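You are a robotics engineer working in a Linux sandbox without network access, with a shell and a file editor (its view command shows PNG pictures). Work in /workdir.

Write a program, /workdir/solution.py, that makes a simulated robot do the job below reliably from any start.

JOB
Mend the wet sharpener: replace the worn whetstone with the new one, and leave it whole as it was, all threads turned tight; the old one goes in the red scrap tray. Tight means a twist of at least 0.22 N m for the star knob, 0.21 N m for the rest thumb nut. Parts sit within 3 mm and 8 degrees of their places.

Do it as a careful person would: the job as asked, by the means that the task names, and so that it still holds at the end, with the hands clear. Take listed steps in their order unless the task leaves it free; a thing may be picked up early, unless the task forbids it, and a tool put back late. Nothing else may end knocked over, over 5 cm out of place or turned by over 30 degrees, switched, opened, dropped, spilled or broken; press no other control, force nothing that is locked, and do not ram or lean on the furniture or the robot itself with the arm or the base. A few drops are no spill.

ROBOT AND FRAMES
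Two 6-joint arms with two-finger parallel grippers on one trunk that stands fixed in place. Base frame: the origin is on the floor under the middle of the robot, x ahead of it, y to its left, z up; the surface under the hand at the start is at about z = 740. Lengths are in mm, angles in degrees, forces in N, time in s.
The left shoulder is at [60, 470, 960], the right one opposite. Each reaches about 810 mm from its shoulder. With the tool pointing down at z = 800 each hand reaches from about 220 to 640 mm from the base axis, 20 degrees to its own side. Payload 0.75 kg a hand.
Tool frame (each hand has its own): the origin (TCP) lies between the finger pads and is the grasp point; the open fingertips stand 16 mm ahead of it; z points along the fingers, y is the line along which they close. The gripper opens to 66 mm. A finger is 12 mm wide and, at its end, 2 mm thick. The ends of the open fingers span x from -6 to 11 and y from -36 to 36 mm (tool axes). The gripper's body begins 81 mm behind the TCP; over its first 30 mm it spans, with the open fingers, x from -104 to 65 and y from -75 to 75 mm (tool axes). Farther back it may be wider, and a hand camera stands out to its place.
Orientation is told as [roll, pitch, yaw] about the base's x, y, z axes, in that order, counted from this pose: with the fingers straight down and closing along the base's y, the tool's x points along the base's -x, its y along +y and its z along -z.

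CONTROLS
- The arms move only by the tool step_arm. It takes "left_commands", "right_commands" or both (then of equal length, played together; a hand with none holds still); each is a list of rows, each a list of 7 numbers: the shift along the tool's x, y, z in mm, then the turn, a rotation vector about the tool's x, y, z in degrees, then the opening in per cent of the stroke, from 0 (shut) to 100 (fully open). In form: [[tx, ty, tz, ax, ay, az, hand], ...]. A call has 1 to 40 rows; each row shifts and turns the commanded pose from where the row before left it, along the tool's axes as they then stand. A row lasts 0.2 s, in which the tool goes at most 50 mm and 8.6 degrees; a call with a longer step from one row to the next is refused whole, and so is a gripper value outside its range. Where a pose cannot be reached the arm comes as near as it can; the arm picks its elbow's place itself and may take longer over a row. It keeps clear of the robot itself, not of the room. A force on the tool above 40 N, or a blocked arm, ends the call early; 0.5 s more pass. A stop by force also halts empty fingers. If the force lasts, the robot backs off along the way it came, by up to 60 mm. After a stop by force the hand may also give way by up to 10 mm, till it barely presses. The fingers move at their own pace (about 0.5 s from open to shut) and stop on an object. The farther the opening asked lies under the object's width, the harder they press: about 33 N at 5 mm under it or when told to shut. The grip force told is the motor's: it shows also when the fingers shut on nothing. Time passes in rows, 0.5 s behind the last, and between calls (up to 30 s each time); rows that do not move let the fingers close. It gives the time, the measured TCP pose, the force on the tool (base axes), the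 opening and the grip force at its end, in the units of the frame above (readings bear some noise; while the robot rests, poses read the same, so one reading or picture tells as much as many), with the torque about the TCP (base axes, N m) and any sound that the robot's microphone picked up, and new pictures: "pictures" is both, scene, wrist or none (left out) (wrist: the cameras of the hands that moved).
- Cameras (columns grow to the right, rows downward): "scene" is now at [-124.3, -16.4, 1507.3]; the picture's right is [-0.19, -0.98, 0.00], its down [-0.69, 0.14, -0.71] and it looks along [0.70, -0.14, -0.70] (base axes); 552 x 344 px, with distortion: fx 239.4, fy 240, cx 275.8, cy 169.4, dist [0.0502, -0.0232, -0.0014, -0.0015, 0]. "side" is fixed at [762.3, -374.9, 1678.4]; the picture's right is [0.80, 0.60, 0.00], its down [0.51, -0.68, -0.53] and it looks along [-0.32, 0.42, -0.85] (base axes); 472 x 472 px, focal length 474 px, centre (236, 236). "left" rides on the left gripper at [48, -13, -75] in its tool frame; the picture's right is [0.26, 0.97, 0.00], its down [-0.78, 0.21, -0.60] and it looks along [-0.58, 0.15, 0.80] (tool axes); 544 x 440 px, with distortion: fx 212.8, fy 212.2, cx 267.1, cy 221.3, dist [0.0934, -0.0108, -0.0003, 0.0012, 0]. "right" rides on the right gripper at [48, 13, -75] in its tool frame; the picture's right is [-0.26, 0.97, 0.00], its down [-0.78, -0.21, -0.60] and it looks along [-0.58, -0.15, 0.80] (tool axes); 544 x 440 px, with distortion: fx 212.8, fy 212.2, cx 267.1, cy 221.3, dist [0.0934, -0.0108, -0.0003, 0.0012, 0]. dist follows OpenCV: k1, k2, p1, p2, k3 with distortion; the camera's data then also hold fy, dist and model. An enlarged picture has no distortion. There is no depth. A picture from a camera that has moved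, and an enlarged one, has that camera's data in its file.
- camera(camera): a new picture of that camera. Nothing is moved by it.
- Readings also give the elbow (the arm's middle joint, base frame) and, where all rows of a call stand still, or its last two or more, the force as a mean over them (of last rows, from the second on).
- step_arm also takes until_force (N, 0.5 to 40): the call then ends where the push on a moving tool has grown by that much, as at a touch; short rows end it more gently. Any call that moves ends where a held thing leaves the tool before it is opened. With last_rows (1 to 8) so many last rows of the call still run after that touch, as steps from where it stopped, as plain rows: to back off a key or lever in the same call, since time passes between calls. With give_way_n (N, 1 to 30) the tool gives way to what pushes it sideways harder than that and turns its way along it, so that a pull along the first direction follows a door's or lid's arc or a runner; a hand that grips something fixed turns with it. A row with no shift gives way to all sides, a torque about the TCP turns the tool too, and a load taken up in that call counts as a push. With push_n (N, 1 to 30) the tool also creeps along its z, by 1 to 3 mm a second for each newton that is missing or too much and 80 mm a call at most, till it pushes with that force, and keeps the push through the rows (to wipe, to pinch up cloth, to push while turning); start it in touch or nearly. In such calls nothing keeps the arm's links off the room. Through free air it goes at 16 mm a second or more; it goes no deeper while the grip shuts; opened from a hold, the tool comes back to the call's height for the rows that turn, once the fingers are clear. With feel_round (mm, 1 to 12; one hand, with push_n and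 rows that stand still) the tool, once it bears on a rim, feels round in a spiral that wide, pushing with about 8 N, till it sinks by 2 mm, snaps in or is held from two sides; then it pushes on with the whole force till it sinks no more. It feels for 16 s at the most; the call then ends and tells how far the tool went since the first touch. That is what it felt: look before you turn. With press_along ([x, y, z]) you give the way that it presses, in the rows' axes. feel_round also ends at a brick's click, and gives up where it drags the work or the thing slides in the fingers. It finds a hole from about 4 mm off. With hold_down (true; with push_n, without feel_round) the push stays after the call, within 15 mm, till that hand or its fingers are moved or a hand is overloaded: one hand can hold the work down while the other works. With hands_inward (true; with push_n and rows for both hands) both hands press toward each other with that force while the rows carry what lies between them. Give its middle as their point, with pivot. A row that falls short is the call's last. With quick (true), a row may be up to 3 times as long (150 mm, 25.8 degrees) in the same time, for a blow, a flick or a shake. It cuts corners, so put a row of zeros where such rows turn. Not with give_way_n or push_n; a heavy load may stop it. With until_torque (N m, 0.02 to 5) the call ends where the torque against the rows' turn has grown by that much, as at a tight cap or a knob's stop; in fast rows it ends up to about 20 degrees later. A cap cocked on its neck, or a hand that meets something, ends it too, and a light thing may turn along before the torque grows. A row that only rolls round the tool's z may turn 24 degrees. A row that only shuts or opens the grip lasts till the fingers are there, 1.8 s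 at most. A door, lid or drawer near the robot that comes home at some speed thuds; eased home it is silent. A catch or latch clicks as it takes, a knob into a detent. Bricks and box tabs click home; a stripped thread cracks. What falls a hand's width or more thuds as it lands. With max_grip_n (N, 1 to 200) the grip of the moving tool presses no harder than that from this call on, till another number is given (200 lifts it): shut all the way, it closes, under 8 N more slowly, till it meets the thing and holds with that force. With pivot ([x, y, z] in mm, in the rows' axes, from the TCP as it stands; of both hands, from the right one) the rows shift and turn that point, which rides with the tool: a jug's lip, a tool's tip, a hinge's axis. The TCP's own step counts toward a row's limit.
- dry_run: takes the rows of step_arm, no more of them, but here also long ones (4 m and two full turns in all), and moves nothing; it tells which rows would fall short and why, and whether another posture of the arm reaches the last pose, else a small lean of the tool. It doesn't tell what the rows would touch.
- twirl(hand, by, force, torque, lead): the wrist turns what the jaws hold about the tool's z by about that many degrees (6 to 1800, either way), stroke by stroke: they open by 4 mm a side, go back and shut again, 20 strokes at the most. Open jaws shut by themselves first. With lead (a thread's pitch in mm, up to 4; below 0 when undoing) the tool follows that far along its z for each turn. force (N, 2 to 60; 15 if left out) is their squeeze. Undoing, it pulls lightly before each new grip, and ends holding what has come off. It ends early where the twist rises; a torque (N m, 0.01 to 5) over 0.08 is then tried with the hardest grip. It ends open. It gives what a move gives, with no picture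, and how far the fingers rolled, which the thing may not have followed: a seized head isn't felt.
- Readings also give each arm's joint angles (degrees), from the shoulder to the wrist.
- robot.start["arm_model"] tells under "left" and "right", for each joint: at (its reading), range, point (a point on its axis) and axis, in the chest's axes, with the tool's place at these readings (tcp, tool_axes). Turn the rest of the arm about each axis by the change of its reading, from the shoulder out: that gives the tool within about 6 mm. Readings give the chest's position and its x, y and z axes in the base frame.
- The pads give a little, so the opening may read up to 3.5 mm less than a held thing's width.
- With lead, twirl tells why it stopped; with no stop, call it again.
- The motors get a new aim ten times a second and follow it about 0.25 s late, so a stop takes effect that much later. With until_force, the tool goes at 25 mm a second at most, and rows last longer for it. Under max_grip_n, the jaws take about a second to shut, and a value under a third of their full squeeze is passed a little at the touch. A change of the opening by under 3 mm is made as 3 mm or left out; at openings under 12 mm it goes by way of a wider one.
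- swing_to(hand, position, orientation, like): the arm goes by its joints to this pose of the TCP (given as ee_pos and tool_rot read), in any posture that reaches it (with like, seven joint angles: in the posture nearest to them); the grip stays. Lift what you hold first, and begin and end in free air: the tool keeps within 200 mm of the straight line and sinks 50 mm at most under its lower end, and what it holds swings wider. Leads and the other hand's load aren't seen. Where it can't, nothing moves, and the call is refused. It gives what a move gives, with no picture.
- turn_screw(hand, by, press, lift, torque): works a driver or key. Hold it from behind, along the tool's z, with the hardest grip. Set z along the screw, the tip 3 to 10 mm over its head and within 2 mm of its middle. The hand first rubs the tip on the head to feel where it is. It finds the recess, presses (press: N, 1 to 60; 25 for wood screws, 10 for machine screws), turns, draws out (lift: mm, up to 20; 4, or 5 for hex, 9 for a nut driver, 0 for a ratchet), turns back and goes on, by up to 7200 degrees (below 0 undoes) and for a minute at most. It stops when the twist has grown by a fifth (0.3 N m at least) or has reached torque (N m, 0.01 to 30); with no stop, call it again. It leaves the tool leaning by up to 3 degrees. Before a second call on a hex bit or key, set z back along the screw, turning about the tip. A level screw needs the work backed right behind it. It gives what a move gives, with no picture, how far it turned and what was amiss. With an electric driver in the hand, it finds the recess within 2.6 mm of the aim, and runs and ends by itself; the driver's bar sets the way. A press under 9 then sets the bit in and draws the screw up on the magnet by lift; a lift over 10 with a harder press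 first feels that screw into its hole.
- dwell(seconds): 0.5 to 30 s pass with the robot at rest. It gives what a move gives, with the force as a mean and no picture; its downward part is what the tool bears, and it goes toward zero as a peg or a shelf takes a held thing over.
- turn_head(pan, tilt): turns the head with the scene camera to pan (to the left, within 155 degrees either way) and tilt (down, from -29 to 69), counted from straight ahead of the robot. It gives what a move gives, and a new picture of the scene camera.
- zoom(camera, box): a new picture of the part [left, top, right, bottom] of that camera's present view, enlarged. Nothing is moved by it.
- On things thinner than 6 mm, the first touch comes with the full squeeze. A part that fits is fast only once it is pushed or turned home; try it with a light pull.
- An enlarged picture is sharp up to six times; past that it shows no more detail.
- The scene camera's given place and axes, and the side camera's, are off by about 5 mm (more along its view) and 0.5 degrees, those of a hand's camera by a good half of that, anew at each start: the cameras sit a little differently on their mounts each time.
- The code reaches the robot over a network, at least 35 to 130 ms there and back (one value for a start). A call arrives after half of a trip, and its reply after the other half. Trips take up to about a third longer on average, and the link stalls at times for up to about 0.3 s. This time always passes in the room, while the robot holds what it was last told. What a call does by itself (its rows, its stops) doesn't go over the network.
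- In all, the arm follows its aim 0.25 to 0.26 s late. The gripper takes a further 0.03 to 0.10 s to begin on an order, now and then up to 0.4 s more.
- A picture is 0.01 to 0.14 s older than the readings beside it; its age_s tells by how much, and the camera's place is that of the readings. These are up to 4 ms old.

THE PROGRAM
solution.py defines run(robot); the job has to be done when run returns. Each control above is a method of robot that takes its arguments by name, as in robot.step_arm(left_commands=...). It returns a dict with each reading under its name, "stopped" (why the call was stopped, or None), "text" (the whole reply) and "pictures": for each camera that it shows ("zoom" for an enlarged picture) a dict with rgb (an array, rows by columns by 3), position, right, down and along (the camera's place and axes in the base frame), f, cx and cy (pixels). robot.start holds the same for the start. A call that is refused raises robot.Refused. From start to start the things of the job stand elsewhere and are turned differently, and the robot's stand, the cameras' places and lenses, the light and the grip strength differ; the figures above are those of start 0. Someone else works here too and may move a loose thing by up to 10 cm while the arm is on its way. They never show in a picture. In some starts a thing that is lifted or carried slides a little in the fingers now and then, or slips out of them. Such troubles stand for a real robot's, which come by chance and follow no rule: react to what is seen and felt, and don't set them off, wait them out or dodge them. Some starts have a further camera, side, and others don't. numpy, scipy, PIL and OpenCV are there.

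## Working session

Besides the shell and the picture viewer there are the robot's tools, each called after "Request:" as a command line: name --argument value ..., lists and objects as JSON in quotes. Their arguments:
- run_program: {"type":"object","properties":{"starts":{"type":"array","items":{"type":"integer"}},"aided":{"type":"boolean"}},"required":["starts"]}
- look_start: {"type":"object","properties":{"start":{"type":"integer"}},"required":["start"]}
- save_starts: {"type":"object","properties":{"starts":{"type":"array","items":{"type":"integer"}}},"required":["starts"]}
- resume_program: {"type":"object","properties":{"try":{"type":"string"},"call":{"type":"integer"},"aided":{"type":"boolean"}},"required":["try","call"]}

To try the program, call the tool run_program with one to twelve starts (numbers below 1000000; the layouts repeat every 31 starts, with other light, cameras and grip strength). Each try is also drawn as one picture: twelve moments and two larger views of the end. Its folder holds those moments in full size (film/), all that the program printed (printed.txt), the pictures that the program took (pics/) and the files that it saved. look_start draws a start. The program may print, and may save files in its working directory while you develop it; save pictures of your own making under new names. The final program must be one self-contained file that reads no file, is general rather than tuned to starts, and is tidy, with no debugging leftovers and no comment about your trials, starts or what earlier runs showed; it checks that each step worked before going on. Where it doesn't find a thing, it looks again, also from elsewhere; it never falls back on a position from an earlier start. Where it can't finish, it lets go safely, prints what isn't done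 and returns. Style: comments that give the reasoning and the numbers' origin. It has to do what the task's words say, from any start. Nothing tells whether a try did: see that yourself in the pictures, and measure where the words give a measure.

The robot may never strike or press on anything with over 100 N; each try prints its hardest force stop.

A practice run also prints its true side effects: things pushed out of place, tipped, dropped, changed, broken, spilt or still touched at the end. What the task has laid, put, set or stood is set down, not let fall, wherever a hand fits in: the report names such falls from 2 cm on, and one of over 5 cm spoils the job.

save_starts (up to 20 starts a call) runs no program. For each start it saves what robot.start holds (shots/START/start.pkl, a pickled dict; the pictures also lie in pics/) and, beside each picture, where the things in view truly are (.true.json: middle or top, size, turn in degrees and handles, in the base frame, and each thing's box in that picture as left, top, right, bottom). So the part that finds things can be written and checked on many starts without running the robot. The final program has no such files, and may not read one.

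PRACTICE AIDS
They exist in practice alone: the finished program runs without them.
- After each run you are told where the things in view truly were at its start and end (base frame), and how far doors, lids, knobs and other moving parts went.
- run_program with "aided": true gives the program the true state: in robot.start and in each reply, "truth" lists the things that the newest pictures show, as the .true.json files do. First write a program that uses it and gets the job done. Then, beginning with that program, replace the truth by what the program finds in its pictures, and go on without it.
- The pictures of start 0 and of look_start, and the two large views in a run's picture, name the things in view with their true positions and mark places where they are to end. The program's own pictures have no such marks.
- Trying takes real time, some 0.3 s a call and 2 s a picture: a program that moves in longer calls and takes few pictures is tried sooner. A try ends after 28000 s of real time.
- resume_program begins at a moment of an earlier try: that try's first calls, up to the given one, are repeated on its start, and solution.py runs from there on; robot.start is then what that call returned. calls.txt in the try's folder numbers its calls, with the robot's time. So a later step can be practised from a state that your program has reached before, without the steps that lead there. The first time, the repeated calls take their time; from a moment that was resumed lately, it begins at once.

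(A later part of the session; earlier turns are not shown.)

```bash
cd /workdir && cat src/4_*.py src/5_*.py
```

```text
# ---------------------------------------------------------------------------------------- model
# The sizes are those of the sharpener, its parts and the gripper, as measured in pictures.

TABLE = -12                             # the board is 12 thick
BOARD_HEIGHT = 740 - TABLE              # over the floor; the table's height is given as 740
DECK = 75                               # the top of the green housing
MIDDLE = np.array([30.0, 0, DECK])      # of the housing; edges to match crowd round it
POSTS = ((-47, 95), (-47, -95))

SHARPENER = Body([
    Block((-120, 180), (-390, 390), (TABLE, 0), tone=DARK, show="top"),                 # board
    Block((-100, 150), (-120, 120), (4, DECK), soft=8, tone=GREEN, show="top side"),    # housing
    Round(80, (DECK, 91), bore=75.5, tone=BLACK_ON_GREEN, show="far side foot"),        # trough
    Block((83, 145), (-31, 31), (DECK, 114.6), show="top side crease"),         # feeder's socket
    Round(22.5, (DECK, 91.4)),                                      # boss that centres the stone
    *(Round(11, (DECK, 113), post, tone=DARK, show="side") for post in POSTS),
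    *(Round(4, (113, 136), post) for post in POSTS),                            # threaded studs
    *(Spot(2.75, 137, BRIGHT, post) for post in POSTS)])
SPINDLE_TOP = 134
SPINDLE = Body([Round(5, (91, SPINDLE_TOP - 1)), Spot(3, SPINDLE_TOP, BRIGHT)])
# The leaflet leans back behind the board; these steps enclose it.
LEAFLET = Body([Block((205 + 20 * k, 400), (-260, 260), (TABLE, 50 + 48 * k)) for k in range(5)])

TIPS = 16.2                             # how far the fingertips stand ahead of the TCP
PADS = np.array([2, 0, TIPS - 5])       # the middle of the pads' last 10 mm


def finger_pair(gap, corners):
    """Both fingers' corners in the tool's frame, from one finger's with y counted from its pad."""
    return [(np.array(corners) + (0, gap / 2, 0)) * (1, sign, 1) for sign in (-1, 1)]


def finger_ends(gap):
    """The fingers' last 47 mm, with the three edges of each that the hand's camera sees sharply."""
    corners = [(7.9, -0.2, 15.2), (-1.5, -0.2, 15.2), (-18, 4.3, -31.7), (7.9, 2.85, 15.2),
               (13.7, 14.7, -12.9), (-1.5, 2.85, 15.2), (21.3, 4.3, -31.7), (17.6, 22.6, -31.7),
               (-18, 22.6, -31.7)]
    return Body([Hull(c, (c[0:2], c[1:3], c[3:5])) for c in finger_pair(gap, corners)])


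# Sections through a finger, from its tip to the gripper's body: z, and the ranges of x and y.
FINGER = ((TIPS, (-2, 8), (0, 3)), (-32, (-19, 22), (4.7, 23)), (-50, (-25, 27), (6.5, 28)),
          (-81, (-25, 27), (9.5, 32)))
FINGER_SECTIONS = np.array([lattice(np.linspace(*x, 6), y, [z]) for z, x, y in FINGER])
# The gripper's body as the robot's description gives it, and the camera's mount behind that.
GRIPPER = np.vstack([lattice(spaced(-104, 65, 13), spaced(-75, 75, 13), [-81]),
                     lattice((-104, 70), spaced(-75, 75, 13), (-96, -111, -130, -150))])


def fingers(gap):
    return Body([Hull(c) for c in finger_pair(gap, FINGER_SECTIONS.reshape(-1, 3))])


def hand_points(gap):
    """Points all over the hand, in the tool's frame."""
    edges = np.linspace(FINGER_SECTIONS[:-1], FINGER_SECTIONS[1:], 7).reshape(-1, 3)
    return np.vstack([GRIPPER, *finger_pair(gap, edges)])


def grips(tips, pitches, yaws=(0,), asides=(0,)):
    """Tool poses in a part's frame, with the fingertips that high over the part's base and the
    gap's middle that far aside from its axis. Pitch gives a hand more reach."""
    return [at(yaw=yaw) @ down((0, aside, tips + 5), 0, pitch) @ frame(place=-PADS)
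            for yaw in yaws for pitch in pitches for aside in asides]


class Part(Body):
    """A loose thing; its frame lies in the middle of its base.

    period: the turn after which it looks the same, 0 if it is round
    seat: its pose on the whole sharpener
    entry: how far over the seat its base is clear of the spindle, studs or socket
    width, opening: the gap of the fingers when they hold it, and when they come down round it
    stand: where it is best laid aside, on the left; mirrored for the right hand
    tight: the twist that the job asks for its thread
    """

    def __init__(self, name, shapes, period=0, seat=None, entry=0, grips=(), width=0, opening=0,
                 weight=0, stand=None, tight=None):
        super().__init__(shapes, seat)
        self.name, self.period, self.seat, self.entry = name, period, seat, entry
        self.grips, self.width, self.opening, self.weight = grips, width, opening, weight
        self.stand, self.tight = stand, tight
        self.spins = [at(yaw=yaw) for yaw in range(0, 360, period or 15)]
        self.height = max(shape.top for shape in shapes)
        ground = lattice(*2 * [spaced(-112, 112, 4)], [0])
        self.outline = ground[np.any([shape.covers(ground) for shape in shapes], 0)]
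        self.radius = length(self.outline).max()
        self.untouched, self.threaded = seat is not None, tight is not None

    def guided(self, pose):
        """How far the part has to rise from that pose to be clear of its spindle or socket."""
        if self.seat is None or length((pose - self.seat)[:2, 3]) > 15:
            return 0
        return max(0, self.entry - (pose - self.seat)[2, 3])


def make_feeder():
    shapes = [Block((-25, 25), (-25, 25), (0, 64.2), soft=4, show="top side"),
              Round(16.5, (64.2, 72.3), tone=BLUE, show="far side foot"),
              Block((-69, -25), (-3.5, 3.5), (12, 32))]
    # The fingertips stay above the spout, so the feeder can be taken by either pair of faces.
    return Part("drip feeder", shapes, 360, at(114, 0, 103), entry=11.6, width=48.9, opening=64,
                grips=grips(39, range(-40, 41, 8), (0, 90, 180, 270)), weight=1.6,
                stand=(-92, 360))


def make_nut(side, post):
    shapes = [Round(13.6, (0, 16), bore=4.2, tone=BRASS, show="far side"),
              Round(13, (15, 16), bore=4.2, show="bore")]       # anything may show through the bore
    return Part(side + " thumb nut", shapes, 0, at(*post, 121), entry=16, width=27.5, opening=44,
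                grips=grips(5, spaced(-12, 12, 6)), weight=0.5, stand=(-92, 272), tight=0.21)


def make_rest():
    shapes = [Block((-12.7, 12.7), (-109.6, 109.6), (0, 8), tone=BRIGHT, show="top foot"),
              Block((-3, 3), (-60, 60), (8, 19.5), show="top crease"),
              *(Spot(4.7, 8, DARK, (0, y)) for _, y in POSTS)]
    # Held a little off its middle, the rib's near end shows in the hand's camera.
    ribs = [grip @ at(x=9) for grip in grips(9.5, (0,), (90, 270))]
    return Part("tool rest", shapes, 360, at(-47, 0, 113), entry=24, width=5.4, opening=20,
                grips=ribs, weight=1.6, stand=(-44, 275))


def make_knob():
    # One pad lies on a lobe, the other across the hollow opposite.
    return Part("star knob", [Star(16.3, 1.87, (9.75, 21), ANY), Round(9, (0, 9.75))], 72,
                at(0, 0, 119, -18), entry=15, width=32.4, opening=52,
                grips=grips(6, spaced(-12, 12, 6), (90, 270)), weight=0.3, stand=(100, 80),
                tight=0.22)


def make_flange():
    shapes = [Round(28.8, (0, 4), tone=BRIGHT, show="far foot"),
              Round(12.7, (4, 14), bore=6.05, show="top bore")]
    return Part("stone flange", shapes, 0, at(0, 0, 105), entry=29, width=25.1, opening=42,
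                grips=grips(5.5, spaced(-14, 14, 7)), weight=0.7, stand=(-94, 186))


def make_stone(name, shapes):
    # A stone is wider than the gripper and is taken by its wall. The hand leans so that the inner
    # finger passes beside the spindle; at more than 32 degrees the stone would droop.
    return Part(name, shapes, 0, at(0, 0, 85), entry=6.4, width=39.5, opening=47,
                grips=grips(9.5, (24, 32), asides=(-45, 45)), weight=4.5, stand=(-45, 200))


def make_worn_stone():
    grooves = map(Spot, (35.4, 38.5, 42, 47.9, 53, 56.9), 6 * [20], 3 * (BRIGHT, DARK))
    return make_stone("worn stone", [Round(64.7, (0, 20), bore=25, show="top"), *grooves])


def make_new_stone():
    stone = make_stone("new stone", [Round(64.7, (0, 20), bore=25, tone=ORANGE,
                                           show="top side foot bore floor")])
    stone.pose, stone.untouched = None, False
    return stone


BATTENS = Round(78, (0, 12))            # encloses the two on which the new stone waits
TRAY_FLOOR = 4


def make_tray():
    return Part("scrap tray", [Block((-93, 93), (-93, 93), (0, TRAY_FLOOR)),
                               Block((-93, 93), (-93, 93), (0, 22), 3.7, 6, RED, "top")], 90)


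# ----------------------------------------------------------------------------------------- arms

class Linkage:
    """An arm's geometry in the base frame; the sizes are those of robot.start["arm_model"].
    With all six joints at zero the arm stands straight up."""

    LINKS = np.array([ORIGIN, (59.55, 0, 300), 300 * EZ, ORIGIN, ORIGIN, 199.74 * EZ])
    UPPER_ARM, FOREARM, HAND = length(LINKS[[1, 2, 5]])
    CRANK = np.degrees(np.arctan2(LINKS[1, 0], LINKS[1, 2]))
    LOW, HIGH = np.array([(-175, -104, 2, -175, -105, -175), (175, 70, 178, 175, 126, 175)])

    def __init__(self, sign, chest):
        self.sign, self.shoulder = sign, np.add(chest, (60, 470 * sign, 0))
        self.axes = np.array([-sign * EZ, EY, EY, -sign * EZ, EY, -sign * EZ])
        # Here, ahead of its shoulder, the hand neither hides the board nor hinders the other.
        self.idle = self.joints(down(self.shoulder + (200, 70 * sign, 80)))

    def frames(self, q):
        T = frame(place=self.shoulder)
        for angle, axis, link in zip(q, self.axes, self.LINKS):
            yield T
            R = turn(angle * axis)
            T = T @ frame(R, R @ link)
        yield T

    def pose(self, q):
        return list(self.frames(q))[-1]

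    def slope(self, q, point=ORIGIN):
        """The shift of a point of the tool, and its turn, per degree of each joint."""
        *joints, tool = self.frames(q)
        axes = np.array([T[:3, :3] @ axis for T, axis in zip(joints, self.axes)])
        arms = apply(tool, point) - np.array(joints)[:, :3, 3]
        return np.hstack([np.radians(np.cross(axes, arms)), axes]).T

    def levers(self, q, point=ORIGIN):
        """The lever (m) with which a weight at that point bears on each joint."""
        return -np.degrees(self.slope(q, point)[2]) / 1000

    def wrist(self, tool):
        """The wrist's middle as seen from the shoulder."""
        return tool[:3, 3] - self.HAND * tool[:3, 2] - self.shoulder

    def joints(self, tool):
        """The joint angles for a pose, with the elbow up."""
        wrist, a, b = self.wrist(tool), self.UPPER_ARM, self.FOREARM
        bend = np.arccos(np.clip((wrist @ wrist - a * a - b * b) / (2 * a * b), -1, 1))
        lift = (np.arctan2(wrist[2], length(wrist[:2]))
                + np.arctan2(b * np.sin(bend), a + b * np.cos(bend)))
        shoulder, elbow = 90 - np.degrees(lift) - self.CRANK, np.degrees(bend) + self.CRANK
        R = (turn(heading(wrist) * EZ) @ turn((shoulder + elbow) * EY)).T @ tool[:3, :3]
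        return np.array([-self.sign * heading(wrist), shoulder, elbow, -self.sign * heading(R[:, 2]),
                         np.degrees(np.arccos(np.clip(R[2, 2], -1, 1))),
                         -self.sign * heading((-R[2, 0], R[2, 1]))])


class Drive:
    """Moves an arm's joints to given angles.

    A soft joint with friction stays put while its command lies within some play of it, and is
    dragged along beyond that. So a command runs ahead of its joint by the play, and above it by
    the droop under the arm's weight and the load. What this leaves over is learnt as it goes.
    """

    # In degrees, and degrees per m of lever; from how the readings follow small steps.
    PLAY = np.array([0.28, 0.16, 0.28, 0.16, 0.13, 0.27])
    PLAY_PER_LEVER = np.array([0, 1.1, 0.46, 0, 0, 0])
    DROOP_PER_LEVER = np.array([0, 2.7, 0.48, 5.2, 3.6, 0])
    STIFFNESS = np.array([3, 3, 2.8, 1, 1.5, 0.5])      # N m per degree
    JITTER = 0.5        # each new command lands about this far (mm) from where it is sent
    STROKE = 66

    def __init__(self, robot, side):
        self.robot, self.side = robot, side
        self.arm = Linkage(1 if side == "left" else -1, robot.start["chest position"])
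        self.opening, self.weight, self.load_point = self.STROKE, 0, ORIGIN
        self.bias, self.extra_play = np.zeros(6), np.zeros(6)
        self.read(robot.start)
        self.restart()

    def read(self, reply):
        self.reply, self.gap = reply, reply[self.side + "_finger_gap"]
        roll, pitch, yaw = reply[self.side + "_tool_rot"]
        tool = frame(turn(yaw * EZ) @ turn(pitch * EY) @ turn(roll * EX) @ DOWN,
                     reply[self.side + "_ee_pos"])
        # Joints and pose are both rounded to 0.1; each is the sharper in other directions.
        q = np.delete(reply[self.side + "_joint angles"], 2)
        self.q, _ = kalman(q, np.eye(6), self.arm.slope(q), offset(tool, self.arm.pose(q)),
                           variances(3 * [2], 3 * [1]))
        self.twist = tool[:3, 2] @ reply[self.side + "_ft_torque"]

    def restart(self):
        """At the start and after a stop the command is not told; it must be about the one that
        keeps the arm where it is. Its error is a rigid move about where it stands now."""
        self.command = self.aim(self.q, 0)
        self.anchor = self.command[:3, 3]
        self.doubt = variances(3 * [3], 3 * [0.4], 6 * [0.12], 6 * [0.07])

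    def play(self, q):
        return self.PLAY + self.PLAY_PER_LEVER * np.abs(self.arm.levers(q)) + self.extra_play

    def aim(self, q, way):
        """The command that leaves the joints at q when they come this way (1, -1, or 0: idle)."""
        droop = (self.DROOP_PER_LEVER * self.arm.levers(q)
                 + self.weight * self.arm.levers(q, self.load_point) / self.STIFFNESS)
        return self.arm.pose(q - droop - self.bias + way * self.play(q))

    def row(self, shift=ORIGIN, spin=ORIGIN):
        self.command = self.command @ frame(turn(spin), shift)
        return [*map(float, shift), *map(float, spin), 100 * self.opening / self.STROKE]

    def rows_to(self, aim):
        """Rows to that command, within a row's limits of 50 mm and 8.6 degrees."""
        count = int((length(offset(aim, self.command).reshape(2, 3)) / (49, 8.5)).max()) + 1
        for left in range(count, 0, -1):
            step = inverse(self.command) @ aim
            yield self.row(step[:3, 3] / left, turn_vector(step[:3, :3]) / left)

    def run(self, rows, **options):
        """Play the rows. Returns why the robot stopped early, if it did."""
        for first in range(0, len(rows), 40):
            self.read(self.robot.step_arm(**{self.side + "_commands": rows[first:first + 40]},
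                                          **options))
            if self.reply["stopped"]:
                self.restart()
                break
        return self.reply["stopped"]

    def follow(self, path, free=True, **options):
        """Go through the joint angles of the path, about a row each. Only a move through free
        air tells anything about the arm itself."""
        start, q, way, rows = self.q, self.q, np.zeros(6), []
        for goal in path:
            moving = np.abs(goal - q) > 0.04        # less is lost in the readings' rounding
            q, way = np.where(moving, goal, q), np.where(moving, np.sign(goal - q), way)
            rows += self.rows_to(self.aim(q, way))
        stopped = self.run(rows, **options)
        if stopped:
            raise Trouble(stopped)
        if free:
            self.learn(q, way, np.abs(q - start))

    def learn(self, expected, way, distance):
        """Share the joints' miss out among the command's error, their bias and their play."""
        miss, slipped = self.q - expected, (way == 0) & (np.abs(self.q - expected) > 0.12)
        way = np.where(slipped, np.sign(miss), way)
        miss += slipped * way * self.play(expected)
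        rigid = np.eye(6)
        rigid[:3, 3:] = np.radians(np.cross(np.eye(3), self.command[:3, 3] - self.anchor)).T
        gearing = np.linalg.pinv(self.arm.slope(expected), 1e-4)
        slope = np.hstack([gearing @ rigid, np.eye(6), -np.diag(way)])
        # The straighter the arm, the farther its joints turn for the command's jitter.
        scatter = np.hypot(0.1, self.JITTER * length(gearing[:, :3]))
        # The bias wanders with the posture, and a miss far beyond the usual means it has jumped.
        jump = np.maximum(np.abs(miss) - 3 * scatter, 0)
        self.doubt += variances(np.zeros(6), 0.02 + 0.004 * np.minimum(distance, 25) + jump / 2,
                                6 * [0.01])
        noise = variances(np.where(way == 0, 99, scatter))
        change, self.doubt = kalman(np.zeros(18), self.doubt, slope, miss, noise)
        self.command = shifted(self.command, change[:6], self.anchor)
        self.bias += change[6:12]
        self.extra_play = np.clip(self.extra_play + change[12:], -0.12, 0.4)

    def relax(self, **options):
        """Put the commands in the middle of the play, where the joints hold best."""
        self.follow([self.q], free=False, **options)

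    def picture(self):
        self.relax(pictures="wrist")
        return self.reply["pictures"][self.side]

    def bear(self, weight, point=ORIGIN):
        self.weight, self.load_point = weight, point
        self.relax()

    def set_jaws(self, opening):
        self.opening = opening
        self.run([self.row()])

    def roll(self, angle, step=24, **options):
        """Turn the last joint alone, clockwise as seen from behind the tool."""
        count = int(np.ceil(abs(angle) / step))
        return self.run([self.row(spin=angle / count * EZ) for _ in range(count)], **options)
```

```bash
cd /workdir && cat dev/hooks.py dev/opt.py; ls runs/031_start59; cat runs/031_start59/printed.txt; wc -l runs/031_start59/dbg.txt; cat t/show.py
```

```text
# ================= DEBUG HOOKS
import pickle as _pk, time as _time, traceback as _tb, io as _io
np.set_printoptions(precision=2, suppress=True, linewidth=220)
RESUME=None; UNTIL=None; VERB=0
class D: calls=0; log=[]; truth=[]; origin=None; job=None; pic=None; t=0; last=None; fits=[]
_dbg=open('dbg.txt','w'); _print=print
def say(*a): _print(f'{D.calls:4d}',*[np.round(x,2) if isinstance(x,(np.ndarray,float)) else x for x in a],flush=True,file=_dbg)
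def print(*a): _print(D.calls,*a,flush=True); say('!!!',*a)
class Spy:
    def __init__(s,robot): s._r=robot; s.start=robot.start; s.Refused=robot.Refused
    def __getattr__(s,name):
        def call(**kw):
            r=getattr(s._r,name)(**kw); D.calls+=1; D.t=r.get('time_s',D.t); D.last=r
            if r.get('pictures'):
                D.truth=r.get('truth') or []; D.pic=list(r['pictures'].values())[0]
            if r['stopped']: say('STOPPED',r['stopped'])
            odd=[l for l in r['text'].split('\n') if l and 'joints allow' not in l and not l.startswith(('left_','right_','chest','head','time_s','truth','stops so far','stopped'))]
            if odd and name=='step_arm' and not r.get('pictures'): say('TEXT',' | '.join(odd)[:300])
            return r
        return call
NAMES={'drip feeder':'drip feeder','left thumb nut':'rest thumb nut','right thumb nut':'rest thumb nut','tool rest':'tool rest','star knob':'star knob','stone flange':'stone flange','worn stone':'worn whetstone','new stone':'new whetstone','scrap tray':'red scrap tray'}
def vs_truth(part,pose):
    if D.origin is None: return ''
    c=apply(pose,(-22 if 'feeder' in part.name else 0,0,part.height/2))
    T=[t for t in D.truth if t['name']==NAMES[part.name] and 'centre' in t]
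    if not T: return 'no truth'
    t=min(T,key=lambda t:length(t['centre']-D.origin-c))
    e=c-(t['centre']-D.origin)
    return f"err {e.round(1)} yaw {heading(pose[:,0]):.1f}/{t['yaw']+90} tilt {tilt(pose):.1f}/{t['tilt']}"+(' BAD' if length(e)>4 else '')
def wrap(cls,name):
    def deco(f):
        old=getattr(cls,name); setattr(cls,name,lambda *a,**k:f(old,*a,**k))
    return deco
_match=match
def match(*a,**k):
    m=_match(*a,**k); D.fits.append(m); return m
def keep(kind,view,hand=None):
    b=D.job.bench; pic=dict(D.pic); buf=_io.BytesIO()
    pic['rgb']=cv2.imencode('.png',pic['rgb'])[1]
    D.log.append(dict(call=D.calls,kind=kind,pic=pic,pose=view.pose.copy(),truth=D.truth,origin=D.origin,parts={p.name:(p.pose,p.untouched) for p in b.parts},
        **(dict(tool=hand.tool,gap=hand.drive.gap,held=hand.held and hand.held.name,inhand=hand.inhand,side=hand.drive.side,q=hand.drive.q) if hand else {})))
@wrap(Hand,'look')
def _(old,h):
    was=h.camera(h.errors); knew=h.knows_fingers; v=old(h); m=D.fits[-1]
    if not knew: say('  fingers',D.fits[-2].share,D.fits[-2].count,h.errors[6:12])
    say('  look',h.drive.side[0],float(m.share),m.count,'innov',offset(m.move,np.eye(4),apply(h.tool,h.point)),'at',apply(h.tool,h.point).round(0)); keep('look',v,h); return v
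@wrap(Hand,'see_held')
def _(old,h,v):
    was=h.inhand; g=h.gripped
    try: old(h,v)
    finally:
        m=D.fits[-1]; say('  held',h.held.name,float(m.share),m.count,offset(h.inhand,was),'SLID' if h.gripped is not g else '',vs_truth(h.held,h.tool@h.inhand)); D.log[-1]['inhand2']=h.inhand
@wrap(Bench,'overview')
def _(old,b,*a):
    v=old(b,*a); keep('zoom',v); return v
_accept=Bench.accept
def _acc(part,pose,found,*a):
    was=part.pose; ok=_accept(part,pose,found,*a)
    say('  seen' if ok else '  UNSEEN',part.name,float(found.share),found.count,pose[:3,3],vs_truth(part,pose)); D.log[-1].setdefault('seen',[]).append((part.name,pose,ok)); return ok
Bench.accept=staticmethod(_acc)
@wrap(Hand,'settle')
def _(old,h,goal,tol):
    n=D.calls; first=h.miss(goal)
    try: old(h,goal,tol)
    finally:
        if D.calls>n and (VERB or tol!=1.0 or D.calls>n+3): say('  settle',D.calls-n,'tol',tol,first[:3],'->',h.miss(goal))
@wrap(Hand,'slide')
def _(old,h,line,a,b,step):
    out=[]; ok=True; zs=spaced(a,b,step); z=a
    for z0,z in zip(zs,zs[1:]):
        ok=old(h,line,z0,z,99); e=h.miss(up(line,z)); out.append(f'{z:.0f}:({e[0]:.1f},{e[1]:.1f},{e[2]:.1f})')
        if not ok: break
    say('  slide',ok,*out,'rot',h.miss(up(line,z))[3:],'F',h.drive.reply[h.drive.side+'_wrist_force']); return ok
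@wrap(Hand,'travel')
def _(old,h,goal):
    old(h,goal); say('  travel',goal[:3,3].round(0),'tilt',round(tilt(goal)),'yaw',round(heading(-goal[:,0])),'miss',h.miss(goal),'bias',h.drive.bias,'play',h.drive.extra_play)
@wrap(Hand,'take')
def _(old,h,part,g):
    old(h,part,g); say('  took',part.name,h.drive.gap,h.drive.reply[h.drive.side+'_grasp_force'],h.inhand[:3,3])
@wrap(Drive,'roll')
def _(old,d,angle,step=24,**k):
    r=old(d,angle,step,**k)
    if abs(angle)<10 or r: say('   roll',angle,'q5',d.q[5],'twist',float(d.twist),'gap',d.gap)
    return r
@wrap(Drive,'follow')
def _(old,d,path,free=True,**k):
    q0=d.q; old(d,path,free,**k); D.moves.append((D.calls,d.side,q0,path[-1],d.q,free,d.weight,d.load_point,d.bias.copy(),d.extra_play.copy(),d.arm.joints(d.command),len(path)))
D.moves=[]
def snapshot(job):
    b=job.bench
    return dict(calls=D.calls,origin=D.origin,start=D.start,hand=job.hands.index(job.hand) if job.hand else None,bench={k:getattr(b,k) for k in('robot_base','head_base')},
      scene=b.scene and {k:v for k,v in b.scene.__dict__.items() if k!='lab'},parts=[(p.pose,p.untouched) for p in b.parts],
      hands=[({k:v for k,v in h.__dict__.items() if k not in('drive','bench','arm','held')},{k:v for k,v in h.drive.__dict__.items() if k not in('robot','arm','reply')}) for h in job.hands])
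def restore(job,s):
    b=job.bench; b.__dict__.update(s['bench']); b.scene=View.__new__(View); b.scene.__dict__.update(s['scene'])
    for p,(pose,u) in zip(b.parts,s['parts']): p.pose,p.untouched=pose,u
    for h,(a,d) in zip(job.hands,s['hands']): h.__dict__.update(a); h.drive.__dict__.update(d)
    job.hand=None if s['hand'] is None else job.hands[s['hand']]; D.calls=s['calls']; D.origin=s['origin']
class Halt(Exception): pass
@wrap(Job,'steps')
def _(old,job):
    D.job=job; steps=list(old(job)); D.index={s[0]:i for i,s in enumerate(steps)}
    if RESUME: restore(job,D.saved); steps=steps[D.saved['step']:]
    return steps
@wrap(Job,'persist')
def _(old,job,words,*a):
    i=D.index.get(words)
    if i is not None:
        _pk.dump({**snapshot(job),'step':i},open(f'ck{i}.pkl','wb'))
        if UNTIL is not None and i>=UNTIL: raise Halt
    say('=====',i,words,'t',D.t,'wall',round(_time.time()-D.t0),'cpu',round(_time.process_time())); return old(job,words,*a)
_run=run
def run(robot):
    D.t0=_time.time(); spy=Spy(robot)
    if RESUME: D.saved=_pk.load(open('/workdir/runs/'+RESUME,'rb')); spy.start=D.saved['start']
    D.start={k:v for k,v in spy.start.items() if k!='truth'}; D.start['pictures']={k:{**p,'rgb':p['rgb'][:8,:8]} for k,p in spy.start['pictures'].items()}
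    for t in ([] if RESUME else robot.start.get('truth') or []):
        if t['name']=='wet sharpener': D.origin=np.array([t['centre'][0]-25,t['centre'][1],752.])
    try: (globals().get('EXPERIMENT') or _run)(spy)
    except Halt: pass
    except Exception: print(_tb.format_exc())
    print('END t',D.t,'wall',round(_time.time()-D.t0),'cpu',round(_time.process_time())); _pk.dump(D.log,open('log.pkl','wb')); _pk.dump(D.moves,open('moves.pkl','wb'))
UNTIL=None; VERB=0
calls.txt
ck0.pkl
ck1.pkl
ck10.pkl
ck11.pkl
ck12.pkl
ck13.pkl
ck14.pkl
ck15.pkl
ck16.pkl
ck17.pkl
ck18.pkl
ck2.pkl
ck3.pkl
ck4.pkl
ck5.pkl
ck6.pkl
ck7.pkl
ck8.pkl
ck9.pkl
dbg.txt
film
film.png
log.pkl
moves.pkl
pics
printed.txt
solution.py
827 Trying to fit and tighten the left thumb nut: it is not tight on its seat.
847 Trying to fit and tighten the left thumb nut: it does not come free.
1040 END t 1638.5 wall 2755 cpu 84
494 runs/031_start59/dbg.txt
# show.py RUN call... [--plain] [--zoom Z] [--crop x0,y0,x1,y1]
exec(open('/workdir/t/common.py').read())
import argparse
ap=argparse.ArgumentParser(); ap.add_argument('items',nargs='+'); ap.add_argument('--plain',action='store_true'); ap.add_argument('--zoom',type=float,default=1.5); ap.add_argument('--crop'); ap.add_argument('--cols',type=int,default=2)
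a=ap.parse_args(); ims=[];labels=[]
for it in a.items:
    if 'start' in it: L={e['call']:e for e in load(it)}; run_=it; continue
    e=L[int(it)]; b,v,P,riders=scene_of(e); rgb=e['pic']['rgb']; z=a.zoom
    im=cv2.resize(rgb,None,fx=z,fy=z,interpolation=cv2.INTER_CUBIC)
    if not a.plain:
        for name,pose,ok in e.get('seen',[]): P[name].pose=pose
        held=P.get(e.get('held'))
        im=draw(rgb,v,[SHARPENER,SPINDLE]+b.lying(held)+riders[1:],riders[:1],zoom=z,im=im)
    if a.crop: x0,y0,x1,y1=[int(z*int(c)) for c in a.crop.split(',')]; im=im[y0:y1,x0:x1]
    ims.append(np.ascontiguousarray(im)); labels.append(f'{run_} {it}')
sheet(ims,a.cols,labels=labels)
```

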